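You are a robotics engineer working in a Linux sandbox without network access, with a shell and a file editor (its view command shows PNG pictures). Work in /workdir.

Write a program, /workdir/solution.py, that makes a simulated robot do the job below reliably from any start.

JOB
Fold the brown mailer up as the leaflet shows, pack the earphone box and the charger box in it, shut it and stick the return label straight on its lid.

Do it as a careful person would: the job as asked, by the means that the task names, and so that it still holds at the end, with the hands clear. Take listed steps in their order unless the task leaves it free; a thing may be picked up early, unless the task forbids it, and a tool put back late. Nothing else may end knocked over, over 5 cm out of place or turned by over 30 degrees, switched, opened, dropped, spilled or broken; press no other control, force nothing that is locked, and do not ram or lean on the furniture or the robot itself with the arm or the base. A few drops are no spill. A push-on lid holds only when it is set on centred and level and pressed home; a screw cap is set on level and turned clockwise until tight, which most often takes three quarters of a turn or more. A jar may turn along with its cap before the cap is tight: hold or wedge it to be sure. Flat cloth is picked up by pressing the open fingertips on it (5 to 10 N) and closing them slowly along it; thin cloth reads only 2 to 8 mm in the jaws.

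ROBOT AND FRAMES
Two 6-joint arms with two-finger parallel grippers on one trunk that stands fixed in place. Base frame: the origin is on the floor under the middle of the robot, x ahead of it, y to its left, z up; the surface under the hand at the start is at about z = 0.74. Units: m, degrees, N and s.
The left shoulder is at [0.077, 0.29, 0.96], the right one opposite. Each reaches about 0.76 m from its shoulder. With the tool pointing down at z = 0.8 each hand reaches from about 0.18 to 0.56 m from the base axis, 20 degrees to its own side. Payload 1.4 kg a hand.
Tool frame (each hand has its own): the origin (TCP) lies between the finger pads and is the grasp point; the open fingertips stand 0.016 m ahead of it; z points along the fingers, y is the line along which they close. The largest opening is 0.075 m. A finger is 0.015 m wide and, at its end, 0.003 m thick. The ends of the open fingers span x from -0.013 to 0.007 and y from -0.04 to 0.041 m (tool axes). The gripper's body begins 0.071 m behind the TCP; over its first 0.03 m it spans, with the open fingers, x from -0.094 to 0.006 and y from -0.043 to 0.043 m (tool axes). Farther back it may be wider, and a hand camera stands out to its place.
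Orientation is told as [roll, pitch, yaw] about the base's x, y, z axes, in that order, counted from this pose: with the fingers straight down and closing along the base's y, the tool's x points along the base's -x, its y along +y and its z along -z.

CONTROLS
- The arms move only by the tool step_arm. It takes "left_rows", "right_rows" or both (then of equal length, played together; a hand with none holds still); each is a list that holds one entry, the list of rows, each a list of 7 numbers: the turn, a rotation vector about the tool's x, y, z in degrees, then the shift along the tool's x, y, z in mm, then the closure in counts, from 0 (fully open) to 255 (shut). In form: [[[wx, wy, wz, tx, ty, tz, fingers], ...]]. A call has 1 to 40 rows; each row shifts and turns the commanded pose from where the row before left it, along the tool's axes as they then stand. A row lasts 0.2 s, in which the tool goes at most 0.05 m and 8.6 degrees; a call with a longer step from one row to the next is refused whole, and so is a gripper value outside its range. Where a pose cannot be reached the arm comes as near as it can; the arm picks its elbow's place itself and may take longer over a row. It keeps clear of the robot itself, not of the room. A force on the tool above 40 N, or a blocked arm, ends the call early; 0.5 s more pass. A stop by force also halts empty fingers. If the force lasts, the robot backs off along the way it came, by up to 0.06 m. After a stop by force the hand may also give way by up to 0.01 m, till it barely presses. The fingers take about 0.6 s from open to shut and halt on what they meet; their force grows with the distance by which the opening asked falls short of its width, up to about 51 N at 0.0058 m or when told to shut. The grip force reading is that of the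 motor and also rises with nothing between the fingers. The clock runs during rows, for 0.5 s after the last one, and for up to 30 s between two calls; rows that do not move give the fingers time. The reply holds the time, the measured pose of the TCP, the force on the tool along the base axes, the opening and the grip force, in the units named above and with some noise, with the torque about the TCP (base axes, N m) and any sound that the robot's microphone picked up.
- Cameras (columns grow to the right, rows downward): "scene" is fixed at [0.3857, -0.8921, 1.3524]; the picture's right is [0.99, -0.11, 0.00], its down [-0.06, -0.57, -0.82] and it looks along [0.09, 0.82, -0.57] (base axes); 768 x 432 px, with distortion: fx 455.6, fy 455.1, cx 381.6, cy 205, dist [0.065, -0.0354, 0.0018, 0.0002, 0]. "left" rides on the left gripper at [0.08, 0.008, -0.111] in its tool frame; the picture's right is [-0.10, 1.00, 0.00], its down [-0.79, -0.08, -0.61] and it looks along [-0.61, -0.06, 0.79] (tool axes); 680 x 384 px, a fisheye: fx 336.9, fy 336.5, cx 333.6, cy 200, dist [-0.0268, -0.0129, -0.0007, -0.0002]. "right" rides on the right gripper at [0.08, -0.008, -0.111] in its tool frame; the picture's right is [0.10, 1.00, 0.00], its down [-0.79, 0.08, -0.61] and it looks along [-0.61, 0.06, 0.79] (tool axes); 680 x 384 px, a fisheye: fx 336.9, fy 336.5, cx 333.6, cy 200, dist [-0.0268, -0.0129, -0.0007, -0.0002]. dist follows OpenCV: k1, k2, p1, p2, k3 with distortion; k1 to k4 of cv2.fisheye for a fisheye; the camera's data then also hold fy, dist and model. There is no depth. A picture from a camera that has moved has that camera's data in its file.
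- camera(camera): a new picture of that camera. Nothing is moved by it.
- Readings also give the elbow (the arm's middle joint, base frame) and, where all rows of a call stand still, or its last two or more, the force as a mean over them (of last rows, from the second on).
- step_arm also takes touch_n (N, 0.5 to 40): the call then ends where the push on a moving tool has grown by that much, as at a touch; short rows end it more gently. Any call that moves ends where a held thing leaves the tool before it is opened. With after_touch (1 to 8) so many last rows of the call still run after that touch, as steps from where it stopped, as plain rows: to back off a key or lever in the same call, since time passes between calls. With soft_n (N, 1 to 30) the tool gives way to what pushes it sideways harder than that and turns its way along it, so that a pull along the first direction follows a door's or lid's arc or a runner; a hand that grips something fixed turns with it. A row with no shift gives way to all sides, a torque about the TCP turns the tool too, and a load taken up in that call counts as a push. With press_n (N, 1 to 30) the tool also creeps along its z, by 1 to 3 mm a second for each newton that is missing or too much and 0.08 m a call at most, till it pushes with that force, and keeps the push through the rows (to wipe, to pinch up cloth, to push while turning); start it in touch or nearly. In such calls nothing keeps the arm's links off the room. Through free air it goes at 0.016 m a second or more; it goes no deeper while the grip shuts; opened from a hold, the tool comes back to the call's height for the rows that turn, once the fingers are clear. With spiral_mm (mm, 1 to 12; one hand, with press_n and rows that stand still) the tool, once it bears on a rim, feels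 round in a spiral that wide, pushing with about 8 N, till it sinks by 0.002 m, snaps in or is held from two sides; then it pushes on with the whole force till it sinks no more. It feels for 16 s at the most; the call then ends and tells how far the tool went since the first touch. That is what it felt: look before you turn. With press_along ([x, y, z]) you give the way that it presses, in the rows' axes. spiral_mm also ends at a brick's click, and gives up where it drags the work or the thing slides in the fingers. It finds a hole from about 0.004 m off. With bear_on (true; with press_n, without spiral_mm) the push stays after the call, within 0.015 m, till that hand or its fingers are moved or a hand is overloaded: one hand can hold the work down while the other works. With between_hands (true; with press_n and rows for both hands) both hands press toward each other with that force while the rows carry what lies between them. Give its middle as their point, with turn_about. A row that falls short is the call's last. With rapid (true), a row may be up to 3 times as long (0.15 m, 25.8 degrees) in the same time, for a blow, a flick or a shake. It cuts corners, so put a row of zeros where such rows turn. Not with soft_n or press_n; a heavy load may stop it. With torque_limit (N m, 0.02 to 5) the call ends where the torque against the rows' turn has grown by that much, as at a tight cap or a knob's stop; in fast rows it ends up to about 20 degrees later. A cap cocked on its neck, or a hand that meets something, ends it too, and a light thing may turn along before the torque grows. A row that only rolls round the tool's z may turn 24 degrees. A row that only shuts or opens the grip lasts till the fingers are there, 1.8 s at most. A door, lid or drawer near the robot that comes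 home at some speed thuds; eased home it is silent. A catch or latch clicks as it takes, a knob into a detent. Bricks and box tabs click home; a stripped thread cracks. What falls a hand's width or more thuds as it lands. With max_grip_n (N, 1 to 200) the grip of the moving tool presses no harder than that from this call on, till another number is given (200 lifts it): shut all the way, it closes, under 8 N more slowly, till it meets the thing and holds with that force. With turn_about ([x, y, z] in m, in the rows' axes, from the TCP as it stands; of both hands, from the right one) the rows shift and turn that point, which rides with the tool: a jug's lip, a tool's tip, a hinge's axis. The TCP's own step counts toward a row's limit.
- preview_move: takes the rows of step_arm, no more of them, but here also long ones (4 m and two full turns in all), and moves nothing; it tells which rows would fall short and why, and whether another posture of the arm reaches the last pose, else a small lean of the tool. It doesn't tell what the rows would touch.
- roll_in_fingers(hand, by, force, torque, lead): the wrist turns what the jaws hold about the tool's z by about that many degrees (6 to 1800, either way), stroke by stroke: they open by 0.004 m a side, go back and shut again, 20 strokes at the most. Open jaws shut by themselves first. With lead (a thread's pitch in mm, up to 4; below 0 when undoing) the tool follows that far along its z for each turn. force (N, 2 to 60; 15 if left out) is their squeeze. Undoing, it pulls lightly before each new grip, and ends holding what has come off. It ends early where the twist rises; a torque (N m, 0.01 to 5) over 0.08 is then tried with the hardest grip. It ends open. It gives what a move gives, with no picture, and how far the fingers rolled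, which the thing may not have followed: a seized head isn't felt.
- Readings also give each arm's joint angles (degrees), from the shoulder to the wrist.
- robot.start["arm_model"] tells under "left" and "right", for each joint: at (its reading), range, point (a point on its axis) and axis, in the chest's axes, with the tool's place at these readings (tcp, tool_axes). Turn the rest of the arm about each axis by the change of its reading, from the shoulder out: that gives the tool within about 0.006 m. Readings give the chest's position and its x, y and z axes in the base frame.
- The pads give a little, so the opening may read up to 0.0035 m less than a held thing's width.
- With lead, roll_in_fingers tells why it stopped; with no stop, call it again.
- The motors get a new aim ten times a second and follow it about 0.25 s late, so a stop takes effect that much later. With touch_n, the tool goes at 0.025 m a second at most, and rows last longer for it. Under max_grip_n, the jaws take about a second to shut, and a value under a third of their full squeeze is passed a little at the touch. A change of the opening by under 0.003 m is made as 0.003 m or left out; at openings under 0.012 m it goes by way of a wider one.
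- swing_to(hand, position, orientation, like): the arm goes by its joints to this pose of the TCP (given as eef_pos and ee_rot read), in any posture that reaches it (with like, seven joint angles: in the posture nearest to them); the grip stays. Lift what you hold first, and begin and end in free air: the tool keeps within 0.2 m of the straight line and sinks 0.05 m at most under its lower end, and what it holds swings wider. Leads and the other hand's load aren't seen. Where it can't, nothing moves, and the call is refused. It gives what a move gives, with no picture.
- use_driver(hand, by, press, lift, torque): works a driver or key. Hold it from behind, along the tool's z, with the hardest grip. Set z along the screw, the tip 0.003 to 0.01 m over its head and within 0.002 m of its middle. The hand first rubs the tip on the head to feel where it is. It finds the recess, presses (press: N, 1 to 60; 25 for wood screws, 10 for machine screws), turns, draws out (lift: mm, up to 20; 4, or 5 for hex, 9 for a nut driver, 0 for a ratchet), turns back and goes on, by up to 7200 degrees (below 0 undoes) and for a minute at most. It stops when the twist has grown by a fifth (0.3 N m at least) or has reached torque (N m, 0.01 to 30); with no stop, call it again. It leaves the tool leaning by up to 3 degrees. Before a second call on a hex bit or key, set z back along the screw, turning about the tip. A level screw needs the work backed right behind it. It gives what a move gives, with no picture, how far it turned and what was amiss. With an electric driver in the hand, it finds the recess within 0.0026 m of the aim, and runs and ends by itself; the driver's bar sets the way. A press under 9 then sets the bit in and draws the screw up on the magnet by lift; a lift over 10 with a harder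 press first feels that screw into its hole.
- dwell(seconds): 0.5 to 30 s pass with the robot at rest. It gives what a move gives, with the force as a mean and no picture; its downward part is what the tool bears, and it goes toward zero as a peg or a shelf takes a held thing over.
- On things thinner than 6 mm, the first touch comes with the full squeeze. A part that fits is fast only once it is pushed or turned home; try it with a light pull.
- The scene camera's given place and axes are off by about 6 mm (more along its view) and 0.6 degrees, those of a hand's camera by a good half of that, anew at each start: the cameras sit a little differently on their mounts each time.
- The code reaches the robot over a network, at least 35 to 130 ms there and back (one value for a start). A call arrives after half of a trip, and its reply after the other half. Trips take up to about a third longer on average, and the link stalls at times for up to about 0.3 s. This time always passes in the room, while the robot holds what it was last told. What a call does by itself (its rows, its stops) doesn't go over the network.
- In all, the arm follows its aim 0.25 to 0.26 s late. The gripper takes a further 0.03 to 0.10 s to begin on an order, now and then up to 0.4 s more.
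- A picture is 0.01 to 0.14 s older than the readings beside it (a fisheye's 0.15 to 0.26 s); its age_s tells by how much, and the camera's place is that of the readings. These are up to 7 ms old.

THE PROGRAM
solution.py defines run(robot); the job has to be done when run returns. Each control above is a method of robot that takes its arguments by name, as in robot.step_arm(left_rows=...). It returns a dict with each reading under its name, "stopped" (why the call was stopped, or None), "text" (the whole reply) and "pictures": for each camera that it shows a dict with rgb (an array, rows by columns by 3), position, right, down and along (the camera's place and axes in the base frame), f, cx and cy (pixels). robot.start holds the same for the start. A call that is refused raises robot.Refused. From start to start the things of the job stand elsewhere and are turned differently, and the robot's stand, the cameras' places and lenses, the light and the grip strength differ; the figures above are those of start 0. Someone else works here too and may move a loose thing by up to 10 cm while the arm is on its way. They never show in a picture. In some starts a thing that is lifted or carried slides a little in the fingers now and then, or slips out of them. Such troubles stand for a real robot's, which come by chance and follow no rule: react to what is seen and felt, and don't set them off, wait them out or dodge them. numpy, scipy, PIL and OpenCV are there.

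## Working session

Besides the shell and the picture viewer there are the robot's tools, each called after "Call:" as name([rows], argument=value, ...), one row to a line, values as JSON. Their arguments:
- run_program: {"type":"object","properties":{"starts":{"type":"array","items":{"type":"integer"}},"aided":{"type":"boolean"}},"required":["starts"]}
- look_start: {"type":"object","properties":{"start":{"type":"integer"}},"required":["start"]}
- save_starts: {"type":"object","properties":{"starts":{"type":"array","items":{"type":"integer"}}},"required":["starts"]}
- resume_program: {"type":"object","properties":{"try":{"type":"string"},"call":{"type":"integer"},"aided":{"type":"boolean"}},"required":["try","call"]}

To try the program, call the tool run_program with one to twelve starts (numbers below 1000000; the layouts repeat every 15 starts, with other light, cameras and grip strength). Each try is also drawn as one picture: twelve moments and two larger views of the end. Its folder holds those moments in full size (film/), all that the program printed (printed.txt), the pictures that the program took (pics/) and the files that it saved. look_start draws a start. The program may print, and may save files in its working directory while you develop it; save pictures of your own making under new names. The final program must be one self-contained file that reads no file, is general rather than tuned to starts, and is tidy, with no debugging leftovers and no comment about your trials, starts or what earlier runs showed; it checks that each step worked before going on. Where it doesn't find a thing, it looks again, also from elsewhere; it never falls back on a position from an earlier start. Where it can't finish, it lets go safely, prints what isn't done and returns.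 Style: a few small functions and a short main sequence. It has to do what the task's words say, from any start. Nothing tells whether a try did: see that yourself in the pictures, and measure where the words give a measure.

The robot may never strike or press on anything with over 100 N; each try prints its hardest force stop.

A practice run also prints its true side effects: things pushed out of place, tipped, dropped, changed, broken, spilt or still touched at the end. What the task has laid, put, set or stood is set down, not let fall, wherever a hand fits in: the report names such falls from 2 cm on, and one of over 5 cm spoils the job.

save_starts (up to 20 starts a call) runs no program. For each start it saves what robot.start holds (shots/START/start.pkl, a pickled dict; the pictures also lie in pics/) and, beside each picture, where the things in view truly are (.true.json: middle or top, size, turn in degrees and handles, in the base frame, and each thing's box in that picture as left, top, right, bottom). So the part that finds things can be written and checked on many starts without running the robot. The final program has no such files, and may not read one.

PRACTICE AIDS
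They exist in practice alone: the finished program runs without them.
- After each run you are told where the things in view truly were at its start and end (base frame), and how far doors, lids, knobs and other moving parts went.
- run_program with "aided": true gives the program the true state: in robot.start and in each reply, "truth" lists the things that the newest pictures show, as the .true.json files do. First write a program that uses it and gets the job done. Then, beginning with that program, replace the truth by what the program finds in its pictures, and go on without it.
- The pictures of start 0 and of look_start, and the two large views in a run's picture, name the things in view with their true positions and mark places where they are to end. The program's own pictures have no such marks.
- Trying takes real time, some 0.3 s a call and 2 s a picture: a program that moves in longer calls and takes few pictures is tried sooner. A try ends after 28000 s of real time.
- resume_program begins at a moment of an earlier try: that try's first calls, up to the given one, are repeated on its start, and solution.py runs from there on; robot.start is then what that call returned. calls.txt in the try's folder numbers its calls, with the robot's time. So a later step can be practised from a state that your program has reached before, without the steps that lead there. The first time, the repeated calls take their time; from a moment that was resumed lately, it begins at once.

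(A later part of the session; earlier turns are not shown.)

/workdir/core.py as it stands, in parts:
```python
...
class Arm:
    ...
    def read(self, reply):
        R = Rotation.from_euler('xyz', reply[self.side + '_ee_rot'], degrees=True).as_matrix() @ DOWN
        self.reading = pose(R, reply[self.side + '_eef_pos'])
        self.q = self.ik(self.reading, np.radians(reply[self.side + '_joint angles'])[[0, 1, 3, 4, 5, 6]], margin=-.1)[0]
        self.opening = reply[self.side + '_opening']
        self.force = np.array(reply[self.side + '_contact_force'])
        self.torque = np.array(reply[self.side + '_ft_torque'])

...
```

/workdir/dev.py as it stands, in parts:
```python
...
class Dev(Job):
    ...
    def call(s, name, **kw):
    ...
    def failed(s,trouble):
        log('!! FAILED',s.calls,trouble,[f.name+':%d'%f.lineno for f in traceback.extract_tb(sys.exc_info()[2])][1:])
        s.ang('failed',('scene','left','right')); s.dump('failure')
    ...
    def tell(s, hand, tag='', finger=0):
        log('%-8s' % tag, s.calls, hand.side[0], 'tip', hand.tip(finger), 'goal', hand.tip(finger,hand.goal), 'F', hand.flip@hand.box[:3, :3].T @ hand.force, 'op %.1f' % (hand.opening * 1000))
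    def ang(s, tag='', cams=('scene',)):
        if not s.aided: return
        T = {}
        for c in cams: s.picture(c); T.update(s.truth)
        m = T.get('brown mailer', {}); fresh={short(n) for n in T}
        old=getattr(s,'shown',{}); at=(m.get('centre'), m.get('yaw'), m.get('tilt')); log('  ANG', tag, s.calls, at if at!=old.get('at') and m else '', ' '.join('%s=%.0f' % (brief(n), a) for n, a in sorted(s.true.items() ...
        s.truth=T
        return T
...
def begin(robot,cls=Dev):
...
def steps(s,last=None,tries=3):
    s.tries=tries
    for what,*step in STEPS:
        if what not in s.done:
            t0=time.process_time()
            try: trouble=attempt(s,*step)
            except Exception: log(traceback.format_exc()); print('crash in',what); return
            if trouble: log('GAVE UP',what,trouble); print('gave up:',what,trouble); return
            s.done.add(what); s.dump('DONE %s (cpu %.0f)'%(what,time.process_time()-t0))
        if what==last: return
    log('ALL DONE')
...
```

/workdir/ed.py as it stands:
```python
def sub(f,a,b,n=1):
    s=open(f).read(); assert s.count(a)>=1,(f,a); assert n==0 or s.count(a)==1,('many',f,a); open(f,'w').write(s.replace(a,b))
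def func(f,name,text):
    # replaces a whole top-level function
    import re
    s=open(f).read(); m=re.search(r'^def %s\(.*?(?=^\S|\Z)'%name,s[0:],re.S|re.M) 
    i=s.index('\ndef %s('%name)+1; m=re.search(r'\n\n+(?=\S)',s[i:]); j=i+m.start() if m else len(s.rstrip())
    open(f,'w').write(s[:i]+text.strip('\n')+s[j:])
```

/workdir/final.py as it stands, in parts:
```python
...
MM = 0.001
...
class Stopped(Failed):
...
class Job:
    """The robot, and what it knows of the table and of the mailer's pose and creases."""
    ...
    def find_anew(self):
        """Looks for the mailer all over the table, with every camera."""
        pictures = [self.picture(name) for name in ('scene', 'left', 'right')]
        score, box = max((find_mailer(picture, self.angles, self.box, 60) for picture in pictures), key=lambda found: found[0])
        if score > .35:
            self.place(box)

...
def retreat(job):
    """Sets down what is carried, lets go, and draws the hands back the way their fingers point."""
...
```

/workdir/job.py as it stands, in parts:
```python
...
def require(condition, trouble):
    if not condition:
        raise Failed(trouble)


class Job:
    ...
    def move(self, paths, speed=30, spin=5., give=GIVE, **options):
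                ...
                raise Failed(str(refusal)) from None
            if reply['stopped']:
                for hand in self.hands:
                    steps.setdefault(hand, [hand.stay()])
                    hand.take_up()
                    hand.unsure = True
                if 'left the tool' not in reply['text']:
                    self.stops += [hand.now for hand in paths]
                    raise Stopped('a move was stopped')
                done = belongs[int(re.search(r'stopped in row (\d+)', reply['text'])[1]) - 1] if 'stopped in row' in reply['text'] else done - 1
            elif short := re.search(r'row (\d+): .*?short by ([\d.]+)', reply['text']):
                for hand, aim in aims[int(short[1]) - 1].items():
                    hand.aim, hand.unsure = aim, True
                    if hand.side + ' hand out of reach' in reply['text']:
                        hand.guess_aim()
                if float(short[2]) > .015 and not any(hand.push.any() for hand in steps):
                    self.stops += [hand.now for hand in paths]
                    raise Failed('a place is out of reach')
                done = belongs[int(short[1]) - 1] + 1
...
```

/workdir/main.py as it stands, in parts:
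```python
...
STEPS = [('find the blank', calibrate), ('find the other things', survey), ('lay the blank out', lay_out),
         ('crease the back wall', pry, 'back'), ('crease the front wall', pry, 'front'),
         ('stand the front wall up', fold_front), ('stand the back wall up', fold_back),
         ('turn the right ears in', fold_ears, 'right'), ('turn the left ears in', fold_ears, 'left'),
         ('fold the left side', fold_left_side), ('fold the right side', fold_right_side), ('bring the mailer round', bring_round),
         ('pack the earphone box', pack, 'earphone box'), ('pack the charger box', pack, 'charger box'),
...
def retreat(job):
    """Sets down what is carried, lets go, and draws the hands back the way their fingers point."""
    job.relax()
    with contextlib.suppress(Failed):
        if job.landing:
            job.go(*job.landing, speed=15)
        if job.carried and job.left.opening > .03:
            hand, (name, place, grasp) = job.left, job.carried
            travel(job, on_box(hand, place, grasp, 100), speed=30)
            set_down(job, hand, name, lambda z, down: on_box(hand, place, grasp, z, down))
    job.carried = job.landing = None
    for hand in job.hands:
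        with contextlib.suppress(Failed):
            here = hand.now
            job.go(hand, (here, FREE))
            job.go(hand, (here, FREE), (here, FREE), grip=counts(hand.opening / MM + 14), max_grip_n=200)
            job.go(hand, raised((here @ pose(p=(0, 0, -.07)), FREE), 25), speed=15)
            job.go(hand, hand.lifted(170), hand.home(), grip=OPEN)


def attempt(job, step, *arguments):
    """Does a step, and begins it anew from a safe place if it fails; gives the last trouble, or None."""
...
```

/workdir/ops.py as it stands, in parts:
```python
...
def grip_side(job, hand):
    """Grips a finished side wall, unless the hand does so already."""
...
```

Call:
resume_program(try="093_start1049", call=286, aided=true)

```text
start 1049: the program ran to its end; ended at 477 s after 30 calls; force stops 0; side effects: return box left side is still touched; return box left inner is still touched; picture: runs/094_start1049/film.png
truly, at the start (base frame, m): brown mailer middle [0.425, -0.273, 0.741], turned -68.0 degrees; earphone box middle [0.393, 0.068, 0.749], turned 163.0 degrees; brown mailer inside top [0.429, -0.272, 0.743], turned -68.0 degrees; charger box middle [0.495, 0.078, 0.75], turned 115.0 degrees; return label middle [0.678, 0.036, 0.815], turned -88.0 degrees; brown mailer front wall middle [0.342, -0.307, 0.741], turned to 0.0 degrees (shut 90.0, open 0.0); brown mailer left front ear middle [0.299, -0.201, 0.741], turned to -0.0 degrees (shut 90.0, open 0.0); brown mailer left outer wall middle [0.377, -0.156, 0.741], turned to -0.0 degrees (shut 90.0, open 0.0); brown mailer right front ear middle [0.387, -0.413, 0.741], turned to -0.0 degrees (shut 90.0, open 0.0); brown mailer left wall top middle [0.363, -0.122,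 0.741], turned to 0.0 degrees (shut 90.0, open 0.0); brown mailer back wall middle [0.508, -0.239, 0.741], turned to -0.0 degrees (shut 90.0, open 0.0); brown mailer right outer wall middle [0.474, -0.39, 0.741], turned to -0.0 degrees (shut 90.0, open 0.0); brown mailer left inner wall middle [0.349, -0.088, 0.741], turned to 0.0 degrees (shut 90.0, open 0.0); brown mailer left back ear middle [0.463, -0.133, 0.741], turned to 0.0 degrees (shut 90.0, open 0.0); brown mailer right wall top middle [0.488, -0.425, 0.741], turned to 0.0 degrees (shut 90.0, open 0.0); brown mailer right back ear middle [0.551, -0.346, 0.741], turned to 0.0 degrees (shut 90.0, open 0.0)
truly, at the end (base frame, m): brown mailer middle [0.422, -0.168, 0.743], turned -99.0 degrees; earphone box middle [0.604, 0.153, 0.749], turned -179.0 degrees; brown mailer inside top [0.426, -0.168, 0.745], turned -99.0 degrees; charger box middle [0.527, 0.111, 0.75], turned 123.0 degrees; return label middle [0.678, 0.036, 0.815], turned -88.0 degrees; brown mailer left front ear middle [0.404, -0.074, 0.777], turned to 89.5 degrees (shut 90.0, open 0.0); brown mailer left inner wall middle [0.435, -0.082, 0.779], turned to 99.1 degrees (shut 90.0, open 0.0); brown mailer left outer wall middle [0.437, -0.076, 0.778], turned to 89.8 degrees (shut 90.0, open 0.0); brown mailer left wall top middle [0.436, -0.08, 0.812], turned to 81.3 degrees (shut 90.0, open 0.0); brown mailer left back ear middle [0.468, -0.084, 0.777], turned to 89.5 degrees (shut 90.0, open 0.0); brown mailer front wall middle [0.365, -0.159, 0.776], turned to 88.6 degrees (shut 90.0, open 0.0); brown mailer left lid wing middle [0.497, -0.074, 0.867], turned to -0.8 degrees (shut 90.0, open 0.0); brown mailer back wall middle [0.478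, -0.177, 0.777], turned to 88.6 degrees (shut 90.0, open 0.0); brown mailer right lid wing middle [0.463, -0.284, 0.864], turned to -0.2 degrees (shut 90.0, open 0.0); brown mailer lid middle [0.48, -0.179, 0.865], turned to -0.4 degrees (shut 90.0, open 0.0); brown mailer right wall top middle [0.407, -0.258, 0.809], turned to 80.8 degrees (shut 90.0, open 0.0)
truly, parts that move: brown mailer front wall turns from 90 (shut) to 0 (open) degrees: 0 at the start, 0 to 160.5 on the way, 88.6 at the end; brown mailer left front ear turns from 90 (shut) to 0 (open) degrees: -0 at the start, -65.2 to 164.6 on the way, 89.5 at the end; brown mailer left outer wall turns from 90 (shut) to 0 (open) degrees: -0 at the start, -1 to 90.4 on the way, 89.8 at the end; brown mailer right front ear turns from 90 (shut) to 0 (open) degrees: -0 at the start, -65.2 to 172 on the way, 89.5 at the end; brown mailer left wall top turns from 90 (shut) to 0 (open) degrees: 0 at the start, -0.6 to 99.1 on the way, 81.3 at the end; brown mailer back wall turns from 90 (shut) to 0 (open) degrees: -0 at the start, -0 to 146 on the way, 88.6 at the end; brown mailer right outer wall turns from 90 (shut) to 0 (open) degrees: -0 at the start, -0.3 to 90.4 on the way, 89.7 at the end; brown mailer left inner wall turns from 90 (shut) to 0 (open) degrees: 0 at the start, 0 to 104.7 on the way, 99.1 at the end
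```

```bash
cd /workdir; cut -c1-200 runs/094_start1049/log.txt
```

```text
resume /workdir/state/439.3_0.4032_-0.3923.pkl [439.3   0.4  -0.4]
look 289 r  139 0.65 d [-2.8  1.1 -5.9] box [ 387. -171.] -101 true [ 406. -164.] -100.0 back 85(90) Router -0(?)
  289 best pose [ 400. -180.] -100 cost 0 now 8 room 20 @7 clear 149 support 41 free 141
  ANG tilt 291 ([0.417, -0.167, 0.797], -99.0, 3) 
half     294 r tip [164.8  -5.1  89.7] goal [169.2  -6.4  86.7] F [ 1.7  1.2 -0.3] op 0.0
  ANG  295 ([0.421, -0.163, 0.742], -98.0, 0) Rinner=9 Router=40 Rtop=10
span     297 r tip [ 91.2 -11.6  53. ] goal [95. -6. 55.] F [2.6 0.5 1.5] op 63.6
  ANG  298  Rinner=12 Router=90 Rtop=39
astride  302 r tip [84.7 -7.6 39.8] goal [95. -6. 42.] F [ 0.6 -1.2  2. ] op 49.7
  ANG  303 ([0.421, -0.163, 0.741], -98.0, 0) Rinner=21 Rtop=99
astride  306 r tip [86.9 -3.2 20.8] goal [95. -6. 20.] F [-2.7  2.1  0.8] op 26.3
  ANG  307  Rinner=61
squeeze  309 r tip [89.  -3.1 24.6] goal [95.5 -6.  22. ] F [-3.4  1.   0. ] op 8.7
  ANG  310 ([0.421, -0.165, 0.741], -98.0, 0) Rinner=105 Rtop=75
  NOTE 312 471.8 ['heard: click, click']
press    312 r tip [89.7 -6.7 20.1] goal [95.5 -6.  20. ] F [-0.8 -0.6 13.7] op 9.4
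  ANG  313  Rinner=100 Rtop=81
== DONE fold the right side (cpu 2) resume at 316 t 477.1
```

```bash
cd /workdir && cat > solution.py <<'E'
import os; os.environ['OMP_NUM_THREADS']=os.environ['OPENBLAS_NUM_THREADS']='1'
import sys; sys.path.insert(0,'/workdir')
import dev
def run(robot):
    s=dev.begin(robot); call=dev.Job.call; n=[0]
    def tap(self,name,**kw):
        if kw.get('max_grip_n')==9:
            n[0]+=1
            if n[0]==1: kw['max_grip_n']=200
        return call(self,name,**kw)
    dev.Job.call=tap
    dev.steps(s,'fold the right side',tries=3)
    import main
    main.retreat(s); s.again=True
    main.grip_side(s,s.left); s.tell(s.left,'regripped',5); s.ang('',('left',))
E
```

```text
(no output)
```

Call:
resume_program(try="093_start1049", call=286, aided=true)

```text
start 1049: the program ran to its end; ended at 562 s after 100 calls; force stops 0; side effects: return box left side is still touched; return box left inner is still touched; picture: runs/095_start1049/film.png
truly, at the start (base frame, m): brown mailer middle [0.425, -0.273, 0.741], turned -68.0 degrees; earphone box middle [0.393, 0.068, 0.749], turned 163.0 degrees; brown mailer inside top [0.429, -0.272, 0.743], turned -68.0 degrees; charger box middle [0.495, 0.078, 0.75], turned 115.0 degrees; return label middle [0.678, 0.036, 0.815], turned -88.0 degrees; brown mailer front wall middle [0.342, -0.307, 0.741], turned to 0.0 degrees (shut 90.0, open 0.0); brown mailer left front ear middle [0.299, -0.201, 0.741], turned to -0.0 degrees (shut 90.0, open 0.0); brown mailer left outer wall middle [0.377, -0.156, 0.741], turned to -0.0 degrees (shut 90.0, open 0.0); brown mailer right front ear middle [0.387, -0.413, 0.741], turned to -0.0 degrees (shut 90.0, open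 0.0); brown mailer left wall top middle [0.363, -0.122, 0.741], turned to 0.0 degrees (shut 90.0, open 0.0); brown mailer back wall middle [0.508, -0.239, 0.741], turned to -0.0 degrees (shut 90.0, open 0.0); brown mailer right outer wall middle [0.474, -0.39, 0.741], turned to -0.0 degrees (shut 90.0, open 0.0); brown mailer left inner wall middle [0.349, -0.088, 0.741], turned to 0.0 degrees (shut 90.0, open 0.0); brown mailer left back ear middle [0.463, -0.133, 0.741], turned to 0.0 degrees (shut 90.0, open 0.0); brown mailer right wall top middle [0.488, -0.425, 0.741], turned to 0.0 degrees (shut 90.0, open 0.0); brown mailer right back ear middle [0.551, -0.346, 0.741], turned to 0.0 degrees (shut 90.0, open 0.0)
truly, at the end (base frame, m): brown mailer middle [0.413, -0.161, 0.742], turned -96.0 degrees; earphone box middle [0.604, 0.153, 0.749], turned -179.0 degrees; brown mailer inside top [0.417, -0.162, 0.743], turned -96.0 degrees; charger box middle [0.527, 0.111, 0.75], turned 123.0 degrees; return label middle [0.678, 0.036, 0.815], turned -88.0 degrees; brown mailer left inner wall middle [0.422, -0.075, 0.775], turned to 88.4 degrees (shut 90.0, open 0.0); brown mailer left outer wall middle [0.423, -0.068, 0.775], turned to 90.0 degrees (shut 90.0, open 0.0); brown mailer left wall top middle [0.422, -0.072, 0.808], turned to 92.1 degrees (shut 90.0, open 0.0); brown mailer left front ear middle [0.39, -0.069, 0.774], turned to 89.6 degrees (shut 90.0, open 0.0); brown mailer left back ear middle [0.454, -0.075, 0.774], turned to 89.6 degrees (shut 90.0, open 0.0); brown mailer left lid wing middle [0.482, -0.061, 0.863], turned to -0.7 degrees (shut 90.0, open 0.0); brown mailer front wall middle [0.357, -0.156, 0.775], turned to 89.0 degrees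 (shut 90.0, open 0.0); brown mailer back wall middle [0.47, -0.167, 0.775], turned to 88.9 degrees (shut 90.0, open 0.0); brown mailer lid middle [0.471, -0.167, 0.863], turned to 0.4 degrees (shut 90.0, open 0.0); brown mailer right inner wall middle [0.405, -0.247, 0.777], turned to 98.6 degrees (shut 90.0, open 0.0); brown mailer right wall top middle [0.405, -0.251, 0.809], turned to 80.7 degrees (shut 90.0, open 0.0)
truly, parts that move: brown mailer front wall turns from 90 (shut) to 0 (open) degrees: 0 at the start, 0 to 89 on the way, 89 at the end; brown mailer left front ear turns from 90 (shut) to 0 (open) degrees: -0 at the start, -0 to 90 on the way, 89.6 at the end; brown mailer left outer wall turns from 90 (shut) to 0 (open) degrees: -0 at the start, -0 to 90.4 on the way, 90 at the end; brown mailer right front ear turns from 90 (shut) to 0 (open) degrees: -0 at the start, -0 to 98 on the way, 89.5 at the end; brown mailer left wall top turns from 90 (shut) to 0 (open) degrees: 0 at the start, 0 to 94.2 on the way, 92.1 at the end; brown mailer back wall turns from 90 (shut) to 0 (open) degrees: -0 at the start, -0 to 89.5 on the way, 88.9 at the end; brown mailer right outer wall turns from 90 (shut) to 0 (open) degrees: -0 at the start, -0 to 90.4 on the way, 89.6 at the end; brown mailer left inner wall turns from 90 (shut) to 0 (open) degrees: 0 at the start, 0 to 99.4 on the way, 88.4 at the end
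```

```bash
cd /workdir; cut -c1-200 runs/095_start1049/log.txt | tail -42
```

```text
astride  303 r tip [ 90.5 -15.3  34.7] goal [95. -6. 42.] F [ 0.6 -0.2  0.3] op 49.8
  ANG  304  Rfronte=92
astride  307 r tip [ 95.7 -10.5  16.6] goal [95. -6. 20.] F [-0.2  0.8  0.3] op 25.7
  ANG  308  Rfronte=89
squeeze  310 r tip [95.2 -5.  23.3] goal [95.5 -6.  22. ] F [0.1 0.1 0.1] op 2.0
  ANG  311  Rfronte=92
!! FAILED 311 the right side has not rolled over ['fold_right_side:396', 'latch_side:349', 'require:85']
  ANG failed 314  
== failure resume at 310 t 468.4
DESYNC   325 l tip [ 90.1  -6.6 112.5] goal [ 90.2  -6.  112.3] F [ 1.7 -2.   0.4] op 30.2
look 327 l  93 0.54 d [-5.4 16.6  3. ] box [ 392. -175.] -94 true [ 412. -167.] -95.0 
DESYNC   331 r tip [250.1  -7.2 104.5] goal [250.3  -5.7 105.1] F [ 0.9 -0.   1.5] op 0.0
look 333 r  151 0.74 d [4.6 4.3 1.2] box [ 395. -171.] -96 true [ 412. -165.] -94.0 back 86(90) Router 0(?)
  333 best pose [ 400. -180.] -95 cost 0 now 0 room 27 @7 clear 154 support 49 free 147
  ANG tilt 335 ([0.407, -0.162, 0.79], -94.0, 3) 
half     338 r tip [164.1  -6.3  90.3] goal [169.2  -6.3  86.7] F [ 2.4  0.8 -0.7] op 0.0
  ANG  339 ([0.412, -0.162, 0.742], -94.0, 0) Rinner=7 Router=44 Rtop=8
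span     341 r tip [ 90.6 -11.1  54.4] goal [95. -6. 55.] F [ 4.1 -1.   4. ] op 63.8
  ANG  342  Rfronte=90 Rinner=12 Router=90 Rtop=44
astride  346 r tip [91.4 -8.5 40.2] goal [95. -6. 42.] F [ 2.1 -1.1  4.1] op 50.1
  ANG  347 ([0.412, -0.161, 0.741], -94.0, 0) Rinner=23 Rtop=100
astride  350 r tip [93.5 -4.3 21.6] goal [95. -6. 20.] F [-0.9 -0.1  0.2] op 26.0
  ANG  351 ([0.413, -0.161, 0.741], -94.0, 0) Rinner=76 Router=89 Rtop=85
squeeze  353 r tip [94.1 -3.2 23.1] goal [95.5 -6.  22. ] F [-1.3  2.3 -1.8] op 8.5
  ANG  354 ([0.413, -0.161, 0.742], -94.0, 0) front=88 Rinner=106 Rtop=74
press    356 r tip [94.5 -6.4 19.3] goal [95.5 -6.  20. ] F [-1.2  0.9 13.1] op 8.5
  ANG  357 ([0.413, -0.161, 0.741], -94.0, 0) 
press    358 r tip [94.6 -7.7 18.3] goal [95.5 -6.  20. ] F [-0.7  2.6 13.5] op 8.5
  ANG  359  
press    360 r tip [ 95.2 -10.4  16.5] goal [95.5 -6.  20. ] F [-0.5  1.8 16.4] op 8.5
  ANG  361  
eased    363 r tip [95.4 -6.6 22.5] goal [95. -6. 22.] F [ 0.6 -0.  -0.3] op 14.6
  ANG  364  Rinner=102 Rtop=77
press    366 r tip [94.3 -8.7 19. ] goal [95.5 -6.  20. ] F [-0.1  0.5 12.4] op 9.4
  ANG  367  Rtop=79
  NOTE 368 534.0 ['heard: click, click']
press    368 r tip [ 94.9 -10.2  17.8] goal [95.5 -6.  20. ] F [-1.   1.4 12.1] op 9.2
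  ANG  369 ([0.413, -0.162, 0.741], -94.0, 0) Rinner=100
== DONE fold the right side (cpu 5) resume at 372 t 539.5
look 383 l  85 0.58 d [-1.  -5.8  1.3] box [ 401. -171.] -97 true [ 414. -163.] -95.0 
regripped 385 l tip [95.6 -6.4 31.5] goal [95.5 -6.  32. ] F [ 1.5 -0.7  1.7] op 8.7
  ANG  386 ([0.413, -0.161, 0.742], -96.0, 0) Linner=88 Ltop=92 Rtop=81
```

```bash
cd /workdir && cut -c1-200 runs/095_start1049/log.txt | head -12; awk '$1>=287 && $1<=298' runs/095_start1049/trace.txt | cut -c1-190; echo; awk '$1>=287 && $1<=298' runs/094_start1049/trace.txt | cut -c1-190; grep -h "ANG tilt" runs/0[89]*/log.txt | awk '{print $6,$8}' | tr '\n' ' '
```

```text
resume /workdir/state/439.3_0.4032_-0.3923.pkl [439.3   0.4  -0.4]
look 289 r  137 0.65 d [-2.2  2.  -5.7] box [ 387. -171.] -101 true [ 406. -164.] -100.0 back 86(90) Router -0(?)
  289 best pose [ 400. -180.] -100 cost 0 now 8 room 20 @7 clear 149 support 41 free 141
  NOTE 290 446.0 ['stopped in row 6 (left hand): the held thing left the tool; the commanded pose is now the measured one']
  ANG tilt 292 ([0.409, -0.166, 0.741], -100.0, 0) Linner=98 lid=-0
half     295 r tip [160.8  -9.   91.8] goal [169.2  -6.4  86.7] F [ 1.3  1.3 -1.4] op 0.0
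  ANG  296 ([0.421, -0.174, 0.741], -100.0, 0) Linner=86 Ltop=94
span     298 r tip [ 85.7 -17.3  52.6] goal [95. -6. 55.] F [ 0.8 -0.4  1. ] op 63.8
  ANG  299  Rfronte=98
astride  303 r tip [ 90.5 -15.3  34.7] goal [95. -6. 42.] F [ 0.6 -0.2  0.3] op 49.8
  ANG  304  Rfronte=92
astride  307 r tip [ 95.7 -10.5  16.6] goal [95. -6. 20.] F [-0.2  0.8  0.3] op 25.7
287 441.5 step move r tip [247.4  -8.3 102.4] goal [250.   -5.9 105.1] F [0.7 0.4 0.3] op 0.0 q [-49.  19. 127.  24.  33. -24.]
288 442.3 step move r tip [248.1  -7.2 102.3] goal [250.   -5.9 105.1] F [-0.5  1.1  1.1] op 0.0 q [-49.  19. 127.  24.  33. -23.]
290 446.0 step move l tip [94.3 -8.3 82.7] goal [94.6 -7.5 84.1] F [ 0.6 -0.2 -0.8] op 0.0 q [ 50.  41.  84.  24. 110.  39.]
290 446.0 step move r tip [249.2  -6.9  71.6] goal [251.9  -5.9  19.2] F [ 2.1  0.1 -0.3] op 0.0 q [-45.  19. 129.  13.  41. -20.]
291 447.9 step move l tip [94.5 -8.5 82.6] goal [94.6 -7.5 84.1] F [ 0.6 -1.2 -0.2] op 0.0 q [ 50.  41.  84.  24. 110.  39.]
291 447.9 step move r tip [251.3  -8.7  18.5] goal [251.9  -5.9  19.2] F [-0.3 -0.2  1.1] op 0.0 q [-39.  21. 140.  -9.  55. -18.]
293 450.0 step move r tip [216.   -7.6  13.5] goal [216.1  -6.   13.7] F [-1.  -0.9  0.7] op 0.0 q [-44.  34. 133.  -4.  34. -15.]
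294 452.0 step move l tip [81.7  5.4 63.1] goal [92.4 -7.5 32. ] F [ 2.  -3.7 16.9] op 0.0 q [ 52.  46.  82.  20. 114.  38.]
294 452.0 step move r tip [212.8  -5.7  17.4] goal [216.1  -6.   13.7] F [-0.7  0.4  0.5] op 0.0 q [-44.  34. 133.  -4.  32. -15.]
295 454.0 step move r tip [162.8  -9.   89.6] goal [171.4  -6.4  84.6] F [ 1.3  1.3 -1.4] op 0.0 q [-35.  14. 140.  -2.  34.  -2.]
297 456.2 step move r tip [ 99.7 -13.2  89.2] goal [105.5  -6.1  90.4] F [2.  2.4 0. ] op 63.8 q [-22.   8. 149. -17.  42.  15.]
298 457.4 step move r tip [ 63.9 -17.   76. ] goal [72.4 -6.  77.6] F [ 0.8 -0.4  1. ] op 63.8 q [-14.  11. 152. -27.  46.  23.]

287 441.5 step move r tip [247.3  -8.1 101.5] goal [250.   -5.9 105.1] F [1.  0.6 0.1] op 0.0 q [-49.  19. 128.  23.  33. -24.]
288 442.3 step move r tip [247.4  -7.9 101.4] goal [250.   -5.9 105.1] F [0.3 1.2 0.6] op 0.0 q [-49.  19. 128.  23.  33. -24.]
290 447.1 step move l tip [ 97.4 -11.2  78.5] goal [94.7 -7.4 84.1] F [ 0.2 -0.2 -1.5] op 8.6 q [ 50.  41.  85.  24. 110.  39.]
290 447.1 step move r tip [249.4  -8.2  17.5] goal [251.9  -5.9  19.2] F [ 0.2 -1.2  1.1] op 0.0 q [-39.  21. 139.  -9.  55. -18.]
292 449.2 step move r tip [213.7  -8.7  12.8] goal [216.1  -6.   13.7] F [-0.8 -0.6  0.6] op 0.0 q [-43.  33. 134.  -5.  34. -14.]
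293 451.3 step move l tip [ 97.1 -13.5  25. ] goal [92.4 -7.4 32. ] F [ 5.  -2.6  7.7] op 8.6 q [ 52.  48.  84.  21. 113.  39.]
293 451.3 step move r tip [214.1  -6.2  14.1] goal [216.1  -6.   13.7] F [ 0.3  0.7 -0.2] op 0.0 q [-43.  34. 133.  -5.  33. -14.]
294 453.3 step move r tip [166.8  -5.1  87.6] goal [171.4  -6.4  84.6] F [ 1.7  1.2 -0.3] op 0.0 q [-35.  14. 140.  -3.  35.  -2.]
296 455.5 step move r tip [100.8 -11.2  88.7] goal [105.5  -6.1  90.4] F [2.4 1.3 0.8] op 63.7 q [-22.   9. 149. -18.  43.  15.]
297 456.7 step move r tip [ 69.  -11.1  76. ] goal [72.4 -6.  77.6] F [2.6 0.5 1.5] op 63.6 q [-14.  11. 152. -29.  48.  23.]
0.783], 17) 0.779], 16) 0.777], 17) 0.795], 3) 0.778], 17) 0.792], 3) 0.782], 17) 0.764], 1) 0.782], 18) 0.78], 3) 0.778], 17) 0.787], 3) 0.782], 16) 0.796], 2) 0.779], 17) 0.796], 3) 0.782], 17) 0.794], 3) 0.78], 18) 0.79], 2) 0.782], 16) 0.793], 2) 0.78], 17) 0.798], 3) 0.777], 17) 0.78], 17) 0.795], 3) 0.782], 17) 0.796], 3) 0.779], 17) 0.798], 2) 0.781], 16) 0.796], 2) 0.779], 17) 0.796], 3) 0.781], 17) 0.797], 3) 0.781], 16) 0.78], 17) 0.781], 17) 0.795], 3) 0.782], 16) 0.795], 3) 0.797], 3) 0.741], 0) 0.79], 3) 
```

```bash
cd /workdir && cat build.py && cat > /tmp/e.py <<'E'
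from ed import *
sub('job.py', """                    raise Stopped('a move was stopped')
""", """                    raise Stopped('a move was stopped')
                require(not self.landing or self.landing[0].opening > MM, 'the mailer has slipped from the fingers')
""")
sub('main.py', """        if job.landing:
""", """        if job.landing and job.landing[0].opening > MM:
""")
E
PYTHONPATH=. python3 /tmp/e.py; grep -n "landing" *.py | grep -v "^final\|^solution"; grep -n "left the tool" runs/0[789]*/log.txt | wc -l;  grep -B1 -A1 "left the tool" runs/0[89]*/log.txt | grep -i "tilt\|best pose" | cut -c1-160
```

```text
import re,sys
out=[]
for name in 'core model see job plan ops main'.split():
    lines=[]
    for l in open(name+'.py').read().split('\n'):
        if 'for job.again in' in l: l=l.replace('[:job.tries]:  #dev',':')
        if l.endswith('#dev') or 'track.info' in l or 'track.share' in l or re.match(r'from \w+ import \*',l) or l in('import contextlib','import re'): continue
        lines.append(l)
    out.append('\n'.join(lines).strip('\n'))
head='''"""Folds a mailer from its blank, packs two small boxes in it, shuts it and sticks a label on its lid."""
import contextlib
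import re

'''
open(sys.argv[1] if len(sys.argv)>1 else 'final.py','w').write(head+'\n\n\n'.join(out)+'\n')
job.py:96:        self.carried = self.landing = self.closing = self.grasp = None
job.py:139:                require(not self.landing or self.landing[0].opening > MM, 'the mailer has slipped from the fingers')
main.py:18:        if job.landing and job.landing[0].opening > MM:
main.py:19:            job.go(*job.landing, speed=15)
main.py:24:    job.carried = job.landing = None
ops.py:305:    job.landing = holder, held
ops.py:310:    job.landing = None
ops.py:415:    job.landing = left, here
ops.py:417:    job.landing = None
63
runs/095_start1049/log.txt-  289 best pose [ 400. -180.] -100 cost 0 now 8 room 20 @7 clear 149 support 41 free 141
runs/095_start1049/log.txt-  ANG tilt 292 ([0.409, -0.166, 0.741], -100.0, 0) Linner=98 lid=-0
```

```bash
cd /workdir && cat > /tmp/e.py <<'E'
from ed import *
func('main.py', 'attempt', '''def attempt(job, what, step, *arguments):
    """Does a step, and begins it anew from a safe place if it fails; tells whether it got done."""
    for job.again in (False, True, True, True)[:job.tries]:  #dev
        try:
            step(job, *arguments)
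            return True
        except (Failed, ValueError, cv2.error) as trouble:
            print(f'Could not {what}, as {trouble}.')
            job.failed(str(trouble))  #dev
            retreat(job)
            if isinstance(trouble, Lost):
                job.find_anew()
    return False
''')
func('main.py', 'run', '''def run(robot):
    job = Job(robot)
    for number, step in enumerate(STEPS):
        if not attempt(job, *step):
            print('Stopped. Not done:', ', '.join(what for what, *_ in STEPS[number:]))
            return
''')
sub('dev.py', "try: trouble=attempt(s,*step)", "try: trouble=not attempt(s,what,*step)")
E
PYTHONPATH=. python3 /tmp/e.py; sed -i 's/tries=3/tries=4/' stub.py; tail -28 main.py; python3 build.py && python3 /tmp/lint.py; cat mocks.sh; grep -n "attempt\|STEPS" mock*.py; time sh mocks.sh "0" "9" 2>&1 | tail -20
```

```text
            here = hand.now
            job.go(hand, (here, FREE))
            job.go(hand, (here, FREE), (here, FREE), grip=counts(hand.opening / MM + 14), max_grip_n=200)
            job.go(hand, raised((here @ pose(p=(0, 0, -.07)), FREE), 25), speed=15)
            job.go(hand, hand.lifted(170), hand.home(), grip=OPEN)


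def attempt(job, what, step, *arguments):
    """Does a step, and begins it anew from a safe place if it fails; tells whether it got done."""
    for job.again in (False, True, True, True)[:job.tries]:  #dev
        try:
            step(job, *arguments)
            return True
        except (Failed, ValueError, cv2.error) as trouble:
            print(f'Could not {what}, as {trouble}.')
            job.failed(str(trouble))  #dev
            retreat(job)
            if isinstance(trouble, Lost):
                job.find_anew()
    return False


def run(robot):
    job = Job(robot)
    for number, step in enumerate(STEPS):
        if not attempt(job, *step):
            print('Stopped. Not done:', ', '.join(what for what, *_ in STEPS[number:]))
            return
unused top ['run']
unused methods Failed []
unused methods Stopped []
unused methods Lost []
unused methods Arm []
unused methods Site []
unused methods Hand []
unused methods Job []
unused attrs set()
undefined []
long []
big [(24, 'pry'), (25, 'lead_flap'), (25, 'park'), (26, 'slide'), (27, 'calibrate'), (28, 'look'), (35, 'track'), (41, 'move')]
sed 's#/tmp/mock#/tmp/mock2#g' mock.py > mock2.py
timeout 570 python3 mock.py $1 > /tmp/m1.txt 2>&1 &
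timeout 570 python3 mock2.py $2 > /tmp/m2.txt 2>&1; wait; cp /tmp/mock2/log[0-9]*.txt /tmp/mock/; rm /tmp/mock2/log*; cat /tmp/m1.txt /tmp/m2.txt | cut -c1-330
0 t 650 calls 509 real 53 
9 t 664 calls 507 real 53 
real	0m54.134s
user	1m42.875s
sys	0m2.196s
```

```bash
cd /workdir && mkdir -p old/v096 && cp core.py model.py see.py job.py plan.py ops.py main.py dev.py old/v096/ && python3 build.py solution.py && cp solution.py old/solution_096.py && python3 -c "import ast;ast.parse(open('solution.py').read())" && grep -n "#dev\|job.note\|job.tell\|open(\|import " solution.py
```

```text
2:import contextlib
3:import re
5:import cv2
6:import numpy as np
7:from scipy.optimize import least_squares
8:from scipy.spatial import cKDTree
9:from scipy.spatial.transform import Rotation
```

Call:
run_program(starts=[1059,1060,1061,1063,1065,1066,1068,1069,1070,1071,1073,1079])

```text
start 1059: the program ran to its end; ended at 852 s after 561 calls; force stops 0; side effects: none; picture: runs/096_start1059/film.png
truly, at the start (base frame, m): brown mailer middle [0.342, -0.126, 0.741], turned -66.0 degrees; earphone box middle [0.225, 0.214, 0.749], turned -97.0 degrees; brown mailer inside top [0.345, -0.125, 0.743], turned -66.0 degrees; charger box middle [0.412, 0.144, 0.75], turned -121.0 degrees; return label middle [0.518, 0.157, 0.815], turned -102.0 degrees; brown mailer left front ear middle [0.213, -0.058, 0.741], turned to -0.0 degrees (shut 90.0, open 0.0); brown mailer left outer wall middle [0.289, -0.011, 0.741], turned to -0.0 degrees (shut 90.0, open 0.0); brown mailer front wall middle [0.26, -0.163, 0.741], turned to 0.0 degrees (shut 90.0, open 0.0); brown mailer left wall top middle [0.274, 0.023, 0.741], turned to 0.0 degrees (shut 90.0,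 open 0.0); brown mailer left inner wall middle [0.259, 0.056, 0.741], turned to 0.0 degrees (shut 90.0, open 0.0); brown mailer left back ear middle [0.375, 0.015, 0.741], turned to 0.0 degrees (shut 90.0, open 0.0); brown mailer back wall middle [0.424, -0.089, 0.741], turned to -0.0 degrees (shut 90.0, open 0.0); brown mailer right front ear middle [0.308, -0.268, 0.741], turned to -0.0 degrees (shut 90.0, open 0.0); brown mailer right outer wall middle [0.394, -0.242, 0.741], turned to -0.0 degrees (shut 90.0, open 0.0); brown mailer left lid wing middle [0.46, 0.045, 0.741], turned to 0.0 degrees (shut 90.0, open 0.0); brown mailer right back ear middle [0.47, -0.194, 0.741], turned to 0.0 degrees (shut 90.0, open 0.0)
truly, at the end (base frame, m): brown mailer middle [0.356, -0.034, 0.741], turned -97.0 degrees; return label middle [0.35, -0.057, 0.808], turned -96.0 degrees; brown mailer right wall top middle [0.344, -0.124, 0.809], turned to 82.1 degrees (shut 90.0, open 0.0); brown mailer right outer wall middle [0.344, -0.127, 0.775], turned to 89.6 degrees (shut 90.0, open 0.0); brown mailer right lid wing middle [0.347, -0.11, 0.782], turned to 103.1 degrees (shut 90.0, open 0.0); green day flag middle [0.532, 0.343, 0.77], turned -90.0 degrees; orange day flag middle [0.532, 0.405, 0.77], turned -90.0 degrees; brown mailer left wall top middle [0.367, 0.055, 0.809], turned to 82.0 degrees (shut 90.0, open 0.0); purple day flag middle [0.532, 0.467, 0.77], turned -90.0 degrees; brown mailer left outer wall middle [0.368, 0.058, 0.775], turned to 89.6 degrees (shut 90.0, open 0.0); brown mailer lid middle [0.356, -0.034, 0.806], turned to 91.5 degrees (shut 90.0, open 0.0); brown mailer left inner wall middle [0.367, 0.051, 0.776], turned to 97.4 degrees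 (shut 90.0, open 0.0); brown mailer left lid wing middle [0.367, 0.043, 0.782], turned to 99.6 degrees (shut 90.0, open 0.0); flag stand middle [0.572, 0.405, 0.751], turned -90.0 degrees; brown mailer front wall middle [0.299, -0.027, 0.775], turned to 89.4 degrees (shut 90.0, open 0.0); brown mailer tuck flap middle [0.302, -0.027, 0.774], turned to 88.1 degrees (shut 90.0, open 0.0)
truly, parts that move: brown mailer left front ear turns from 90 (shut) to 0 (open) degrees: -0 at the start, -66.7 to 163.3 on the way, 89.5 at the end; brown mailer left outer wall turns from 90 (shut) to 0 (open) degrees: -0 at the start, -0.6 to 90.4 on the way, 89.6 at the end; brown mailer front wall turns from 90 (shut) to 0 (open) degrees: 0 at the start, 0 to 161 on the way, 89.4 at the end; brown mailer left wall top turns from 90 (shut) to 0 (open) degrees: 0 at the start, -0.5 to 99.1 on the way, 82 at the end; brown mailer left inner wall turns from 90 (shut) to 0 (open) degrees: 0 at the start, 0 to 111.2 on the way, 97.4 at the end; brown mailer left back ear turns from 90 (shut) to 0 (open) degrees: 0 at the start, -20.2 to 171.8 on the way, 89.5 at the end; brown mailer back wall turns from 90 (shut) to 0 (open) degrees: -0 at the start, -0 to 146.5 on the way, 91 at the end; brown mailer right front ear turns from 90 (shut) to 0 (open) degrees: -0 at the start, -66.7 to 172 on the way, 89.5 at the end

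start 1060: the program ran to its end; ended at 769 s after 526 calls; force stops 1, the hardest at 40 N; side effects: none; picture: runs/096_start1060/film.png
truly, at the start (base frame, m): brown mailer middle [0.415, -0.157, 0.741], turned -68.0 degrees; earphone box middle [0.439, 0.178, 0.749], turned 146.0 degrees; brown mailer inside top [0.419, -0.155, 0.743], turned -68.0 degrees; charger box middle [0.324, 0.158, 0.75], turned -137.0 degrees; return label middle [0.598, 0.109, 0.815], turned -95.0 degrees; brown mailer left inner wall middle [0.341, 0.029, 0.741], turned to 0.0 degrees (shut 90.0, open 0.0); brown mailer left front ear middle [0.29, -0.083, 0.741], turned to -0.0 degrees (shut 90.0, open 0.0); brown mailer front wall middle [0.332, -0.19, 0.741], turned to 0.0 degrees (shut 90.0, open 0.0); brown mailer left wall top middle [0.354, -0.005, 0.741], turned to 0.0 degrees (shut 90.0, open 0.0); brown mailer left outer wall middle [0.368, -0.039, 0.741], turned to -0.0 degrees (shut 90.0, open 0.0); brown mailer right front ear middle [0.375, -0.297, 0.741], turned to -0.0 degrees (shut 90.0, open 0.0); brown mailer left back ear middle [0.455, -0.017, 0.741], turned to 0.0 degrees (shut 90.0, open 0.0); brown mailer back wall middle [0.499, -0.124, 0.741], turned to -0.0 degrees (shut 90.0, open 0.0); brown mailer right outer wall middle [0.462, -0.275, 0.741], turned to -0.0 degrees (shut 90.0, open 0.0); brown mailer left lid wing middle [0.541, 0.008, 0.741], turned to 0.0 degrees (shut 90.0, open 0.0); brown mailer right wall top middle [0.476, -0.309, 0.741], turned to 0.0 degrees (shut 90.0, open 0.0)
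truly, at the end (base frame, m): brown mailer middle [0.41, -0.082, 0.741], turned -104.0 degrees; return label middle [0.407, -0.099, 0.808], turned -104.0 degrees; brown mailer right wall top middle [0.387, -0.169, 0.809], turned to 80.7 degrees (shut 90.0, open 0.0); brown mailer right outer wall middle [0.386, -0.172, 0.775], turned to 89.7 degrees (shut 90.0, open 0.0); brown mailer right lid wing middle [0.392, -0.156, 0.782], turned to 103.1 degrees (shut 90.0, open 0.0); brown mailer lid middle [0.41, -0.082, 0.806], turned to 91.4 degrees (shut 90.0, open 0.0); brown mailer front wall middle [0.355, -0.068, 0.775], turned to 89.4 degrees (shut 90.0, open 0.0); brown mailer tuck flap middle [0.358, -0.068, 0.774], turned to 88.2 degrees (shut 90.0, open 0.0); brown mailer back wall middle [0.464, -0.096, 0.775], turned to 91.0 degrees (shut 90.0, open 0.0); green day flag middle [0.632, 0.393, 0.77], turned -90.0 degrees; brown mailer left wall top middle [0.432, 0.006, 0.809], turned to 81.4 degrees (shut 90.0, open 0.0); orange day flag middle [0.632, 0.455, 0.77], turned -90.0 degrees; brown mailer left outer wall middle [0.433, 0.009, 0.775], turned to 89.6 degrees (shut 90.0, open 0.0); brown mailer left inner wall middle [0.431, 0.002, 0.777], turned to 97.9 degrees (shut 90.0, open 0.0); brown mailer left lid wing middle [0.431, -0.007, 0.782], turned to 99.3 degrees (shut 90.0, open 0.0); purple day flag middle [0.632, 0.517, 0.77], turned -90.0 degrees
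truly, parts that move: brown mailer left inner wall turns from 90 (shut) to 0 (open) degrees: 0 at the start, 0 to 109.3 on the way, 97.9 at the end; brown mailer left front ear turns from 90 (shut) to 0 (open) degrees: -0 at the start, -55 to 162.8 on the way, 89.5 at the end; brown mailer front wall turns from 90 (shut) to 0 (open) degrees: 0 at the start, 0 to 157.3 on the way, 89.4 at the end; brown mailer left wall top turns from 90 (shut) to 0 (open) degrees: 0 at the start, -0.5 to 99.2 on the way, 81.4 at the end; brown mailer left outer wall turns from 90 (shut) to 0 (open) degrees: -0 at the start, -0.3 to 90.4 on the way, 89.6 at the end; brown mailer right front ear turns from 90 (shut) to 0 (open) degrees: -0 at the start, -55 to 172 on the way, 89.5 at the end; brown mailer left back ear turns from 90 (shut) to 0 (open) degrees: 0 at the start, -18.2 to 172 on the way, 89.5 at the end; brown mailer back wall turns from 90 (shut) to 0 (open) degrees: -0 at the start, -0 to 145.6 on the way, 91 at the end
Could not crease the back wall, as a move was stopped.

start 1061: the program ran to its end; ended at 765 s after 534 calls; force stops 0; side effects: none; picture: runs/096_start1061/film.png
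truly, at the start (base frame, m): brown mailer middle [0.47, -0.292, 0.741], turned -104.0 degrees; earphone box middle [0.393, -0.038, 0.749], turned 127.0 degrees; brown mailer inside top [0.474, -0.293, 0.743], turned -104.0 degrees; charger box middle [0.489, 0.068, 0.75], turned -168.0 degrees; return label middle [0.656, -0.058, 0.815], turned -83.0 degrees; brown mailer right front ear middle [0.356, -0.383, 0.741], turned to -0.0 degrees (shut 90.0, open 0.0); brown mailer front wall middle [0.383, -0.271, 0.741], turned to 0.0 degrees (shut 90.0, open 0.0); brown mailer right outer wall middle [0.44, -0.416, 0.741], turned to -0.0 degrees (shut 90.0, open 0.0); brown mailer right wall top middle [0.431, -0.451, 0.741], turned to 0.0 degrees (shut 90.0, open 0.0); brown mailer right inner wall middle [0.422, -0.487, 0.741], turned to 0.0 degrees (shut 90.0, open 0.0); brown mailer left front ear middle [0.411, -0.159, 0.741], turned to -0.0 degrees (shut 90.0, open 0.0); brown mailer right back ear middle [0.529, -0.425, 0.741], turned to 0.0 degrees (shut 90.0, open 0.0); brown mailer back wall middle [0.558, -0.314, 0.741], turned to -0.0 degrees (shut 90.0, open 0.0); brown mailer left outer wall middle [0.5, -0.169, 0.741], turned to -0.0 degrees (shut 90.0, open 0.0); brown mailer left wall top middle [0.509, -0.133, 0.741], turned to 0.0 degrees (shut 90.0, open 0.0); brown mailer left back ear middle [0.584, -0.202, 0.741], turned to 0.0 degrees (shut 90.0, open 0.0)
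truly, at the end (base frame, m): brown mailer middle [0.387, -0.083, 0.741], turned -105.0 degrees; return label middle [0.379, -0.102, 0.808], turned -105.0 degrees; brown mailer right wall top middle [0.363, -0.17, 0.809], turned to 80.8 degrees (shut 90.0, open 0.0); brown mailer right outer wall middle [0.362, -0.173, 0.775], turned to 89.7 degrees (shut 90.0, open 0.0); brown mailer lid middle [0.387, -0.083, 0.806], turned to 91.5 degrees (shut 90.0, open 0.0); brown mailer front wall middle [0.332, -0.068, 0.775], turned to 89.4 degrees (shut 90.0, open 0.0); brown mailer tuck flap middle [0.335, -0.069, 0.774], turned to 88.1 degrees (shut 90.0, open 0.0); brown mailer back wall middle [0.441, -0.098, 0.775], turned to 90.9 degrees (shut 90.0, open 0.0); brown mailer left wall top middle [0.411, 0.004, 0.809], turned to 82.5 degrees (shut 90.0, open 0.0); brown mailer left outer wall middle [0.411, 0.007, 0.775], turned to 89.6 degrees (shut 90.0, open 0.0); brown mailer left inner wall middle [0.41, 0.0, 0.776], turned to 96.9 degrees (shut 90.0, open 0.0); brown mailer left lid wing middle [0.409, -0.008, 0.782], turned to 99.7 degrees (shut 90.0, open 0.0); orange day flag middle [0.682, 0.305, 0.77], turned -90.0 degrees; purple day flag middle [0.682, 0.367, 0.77], turned -90.0 degrees; green day flag middle [0.682, 0.243, 0.77], turned -90.0 degrees
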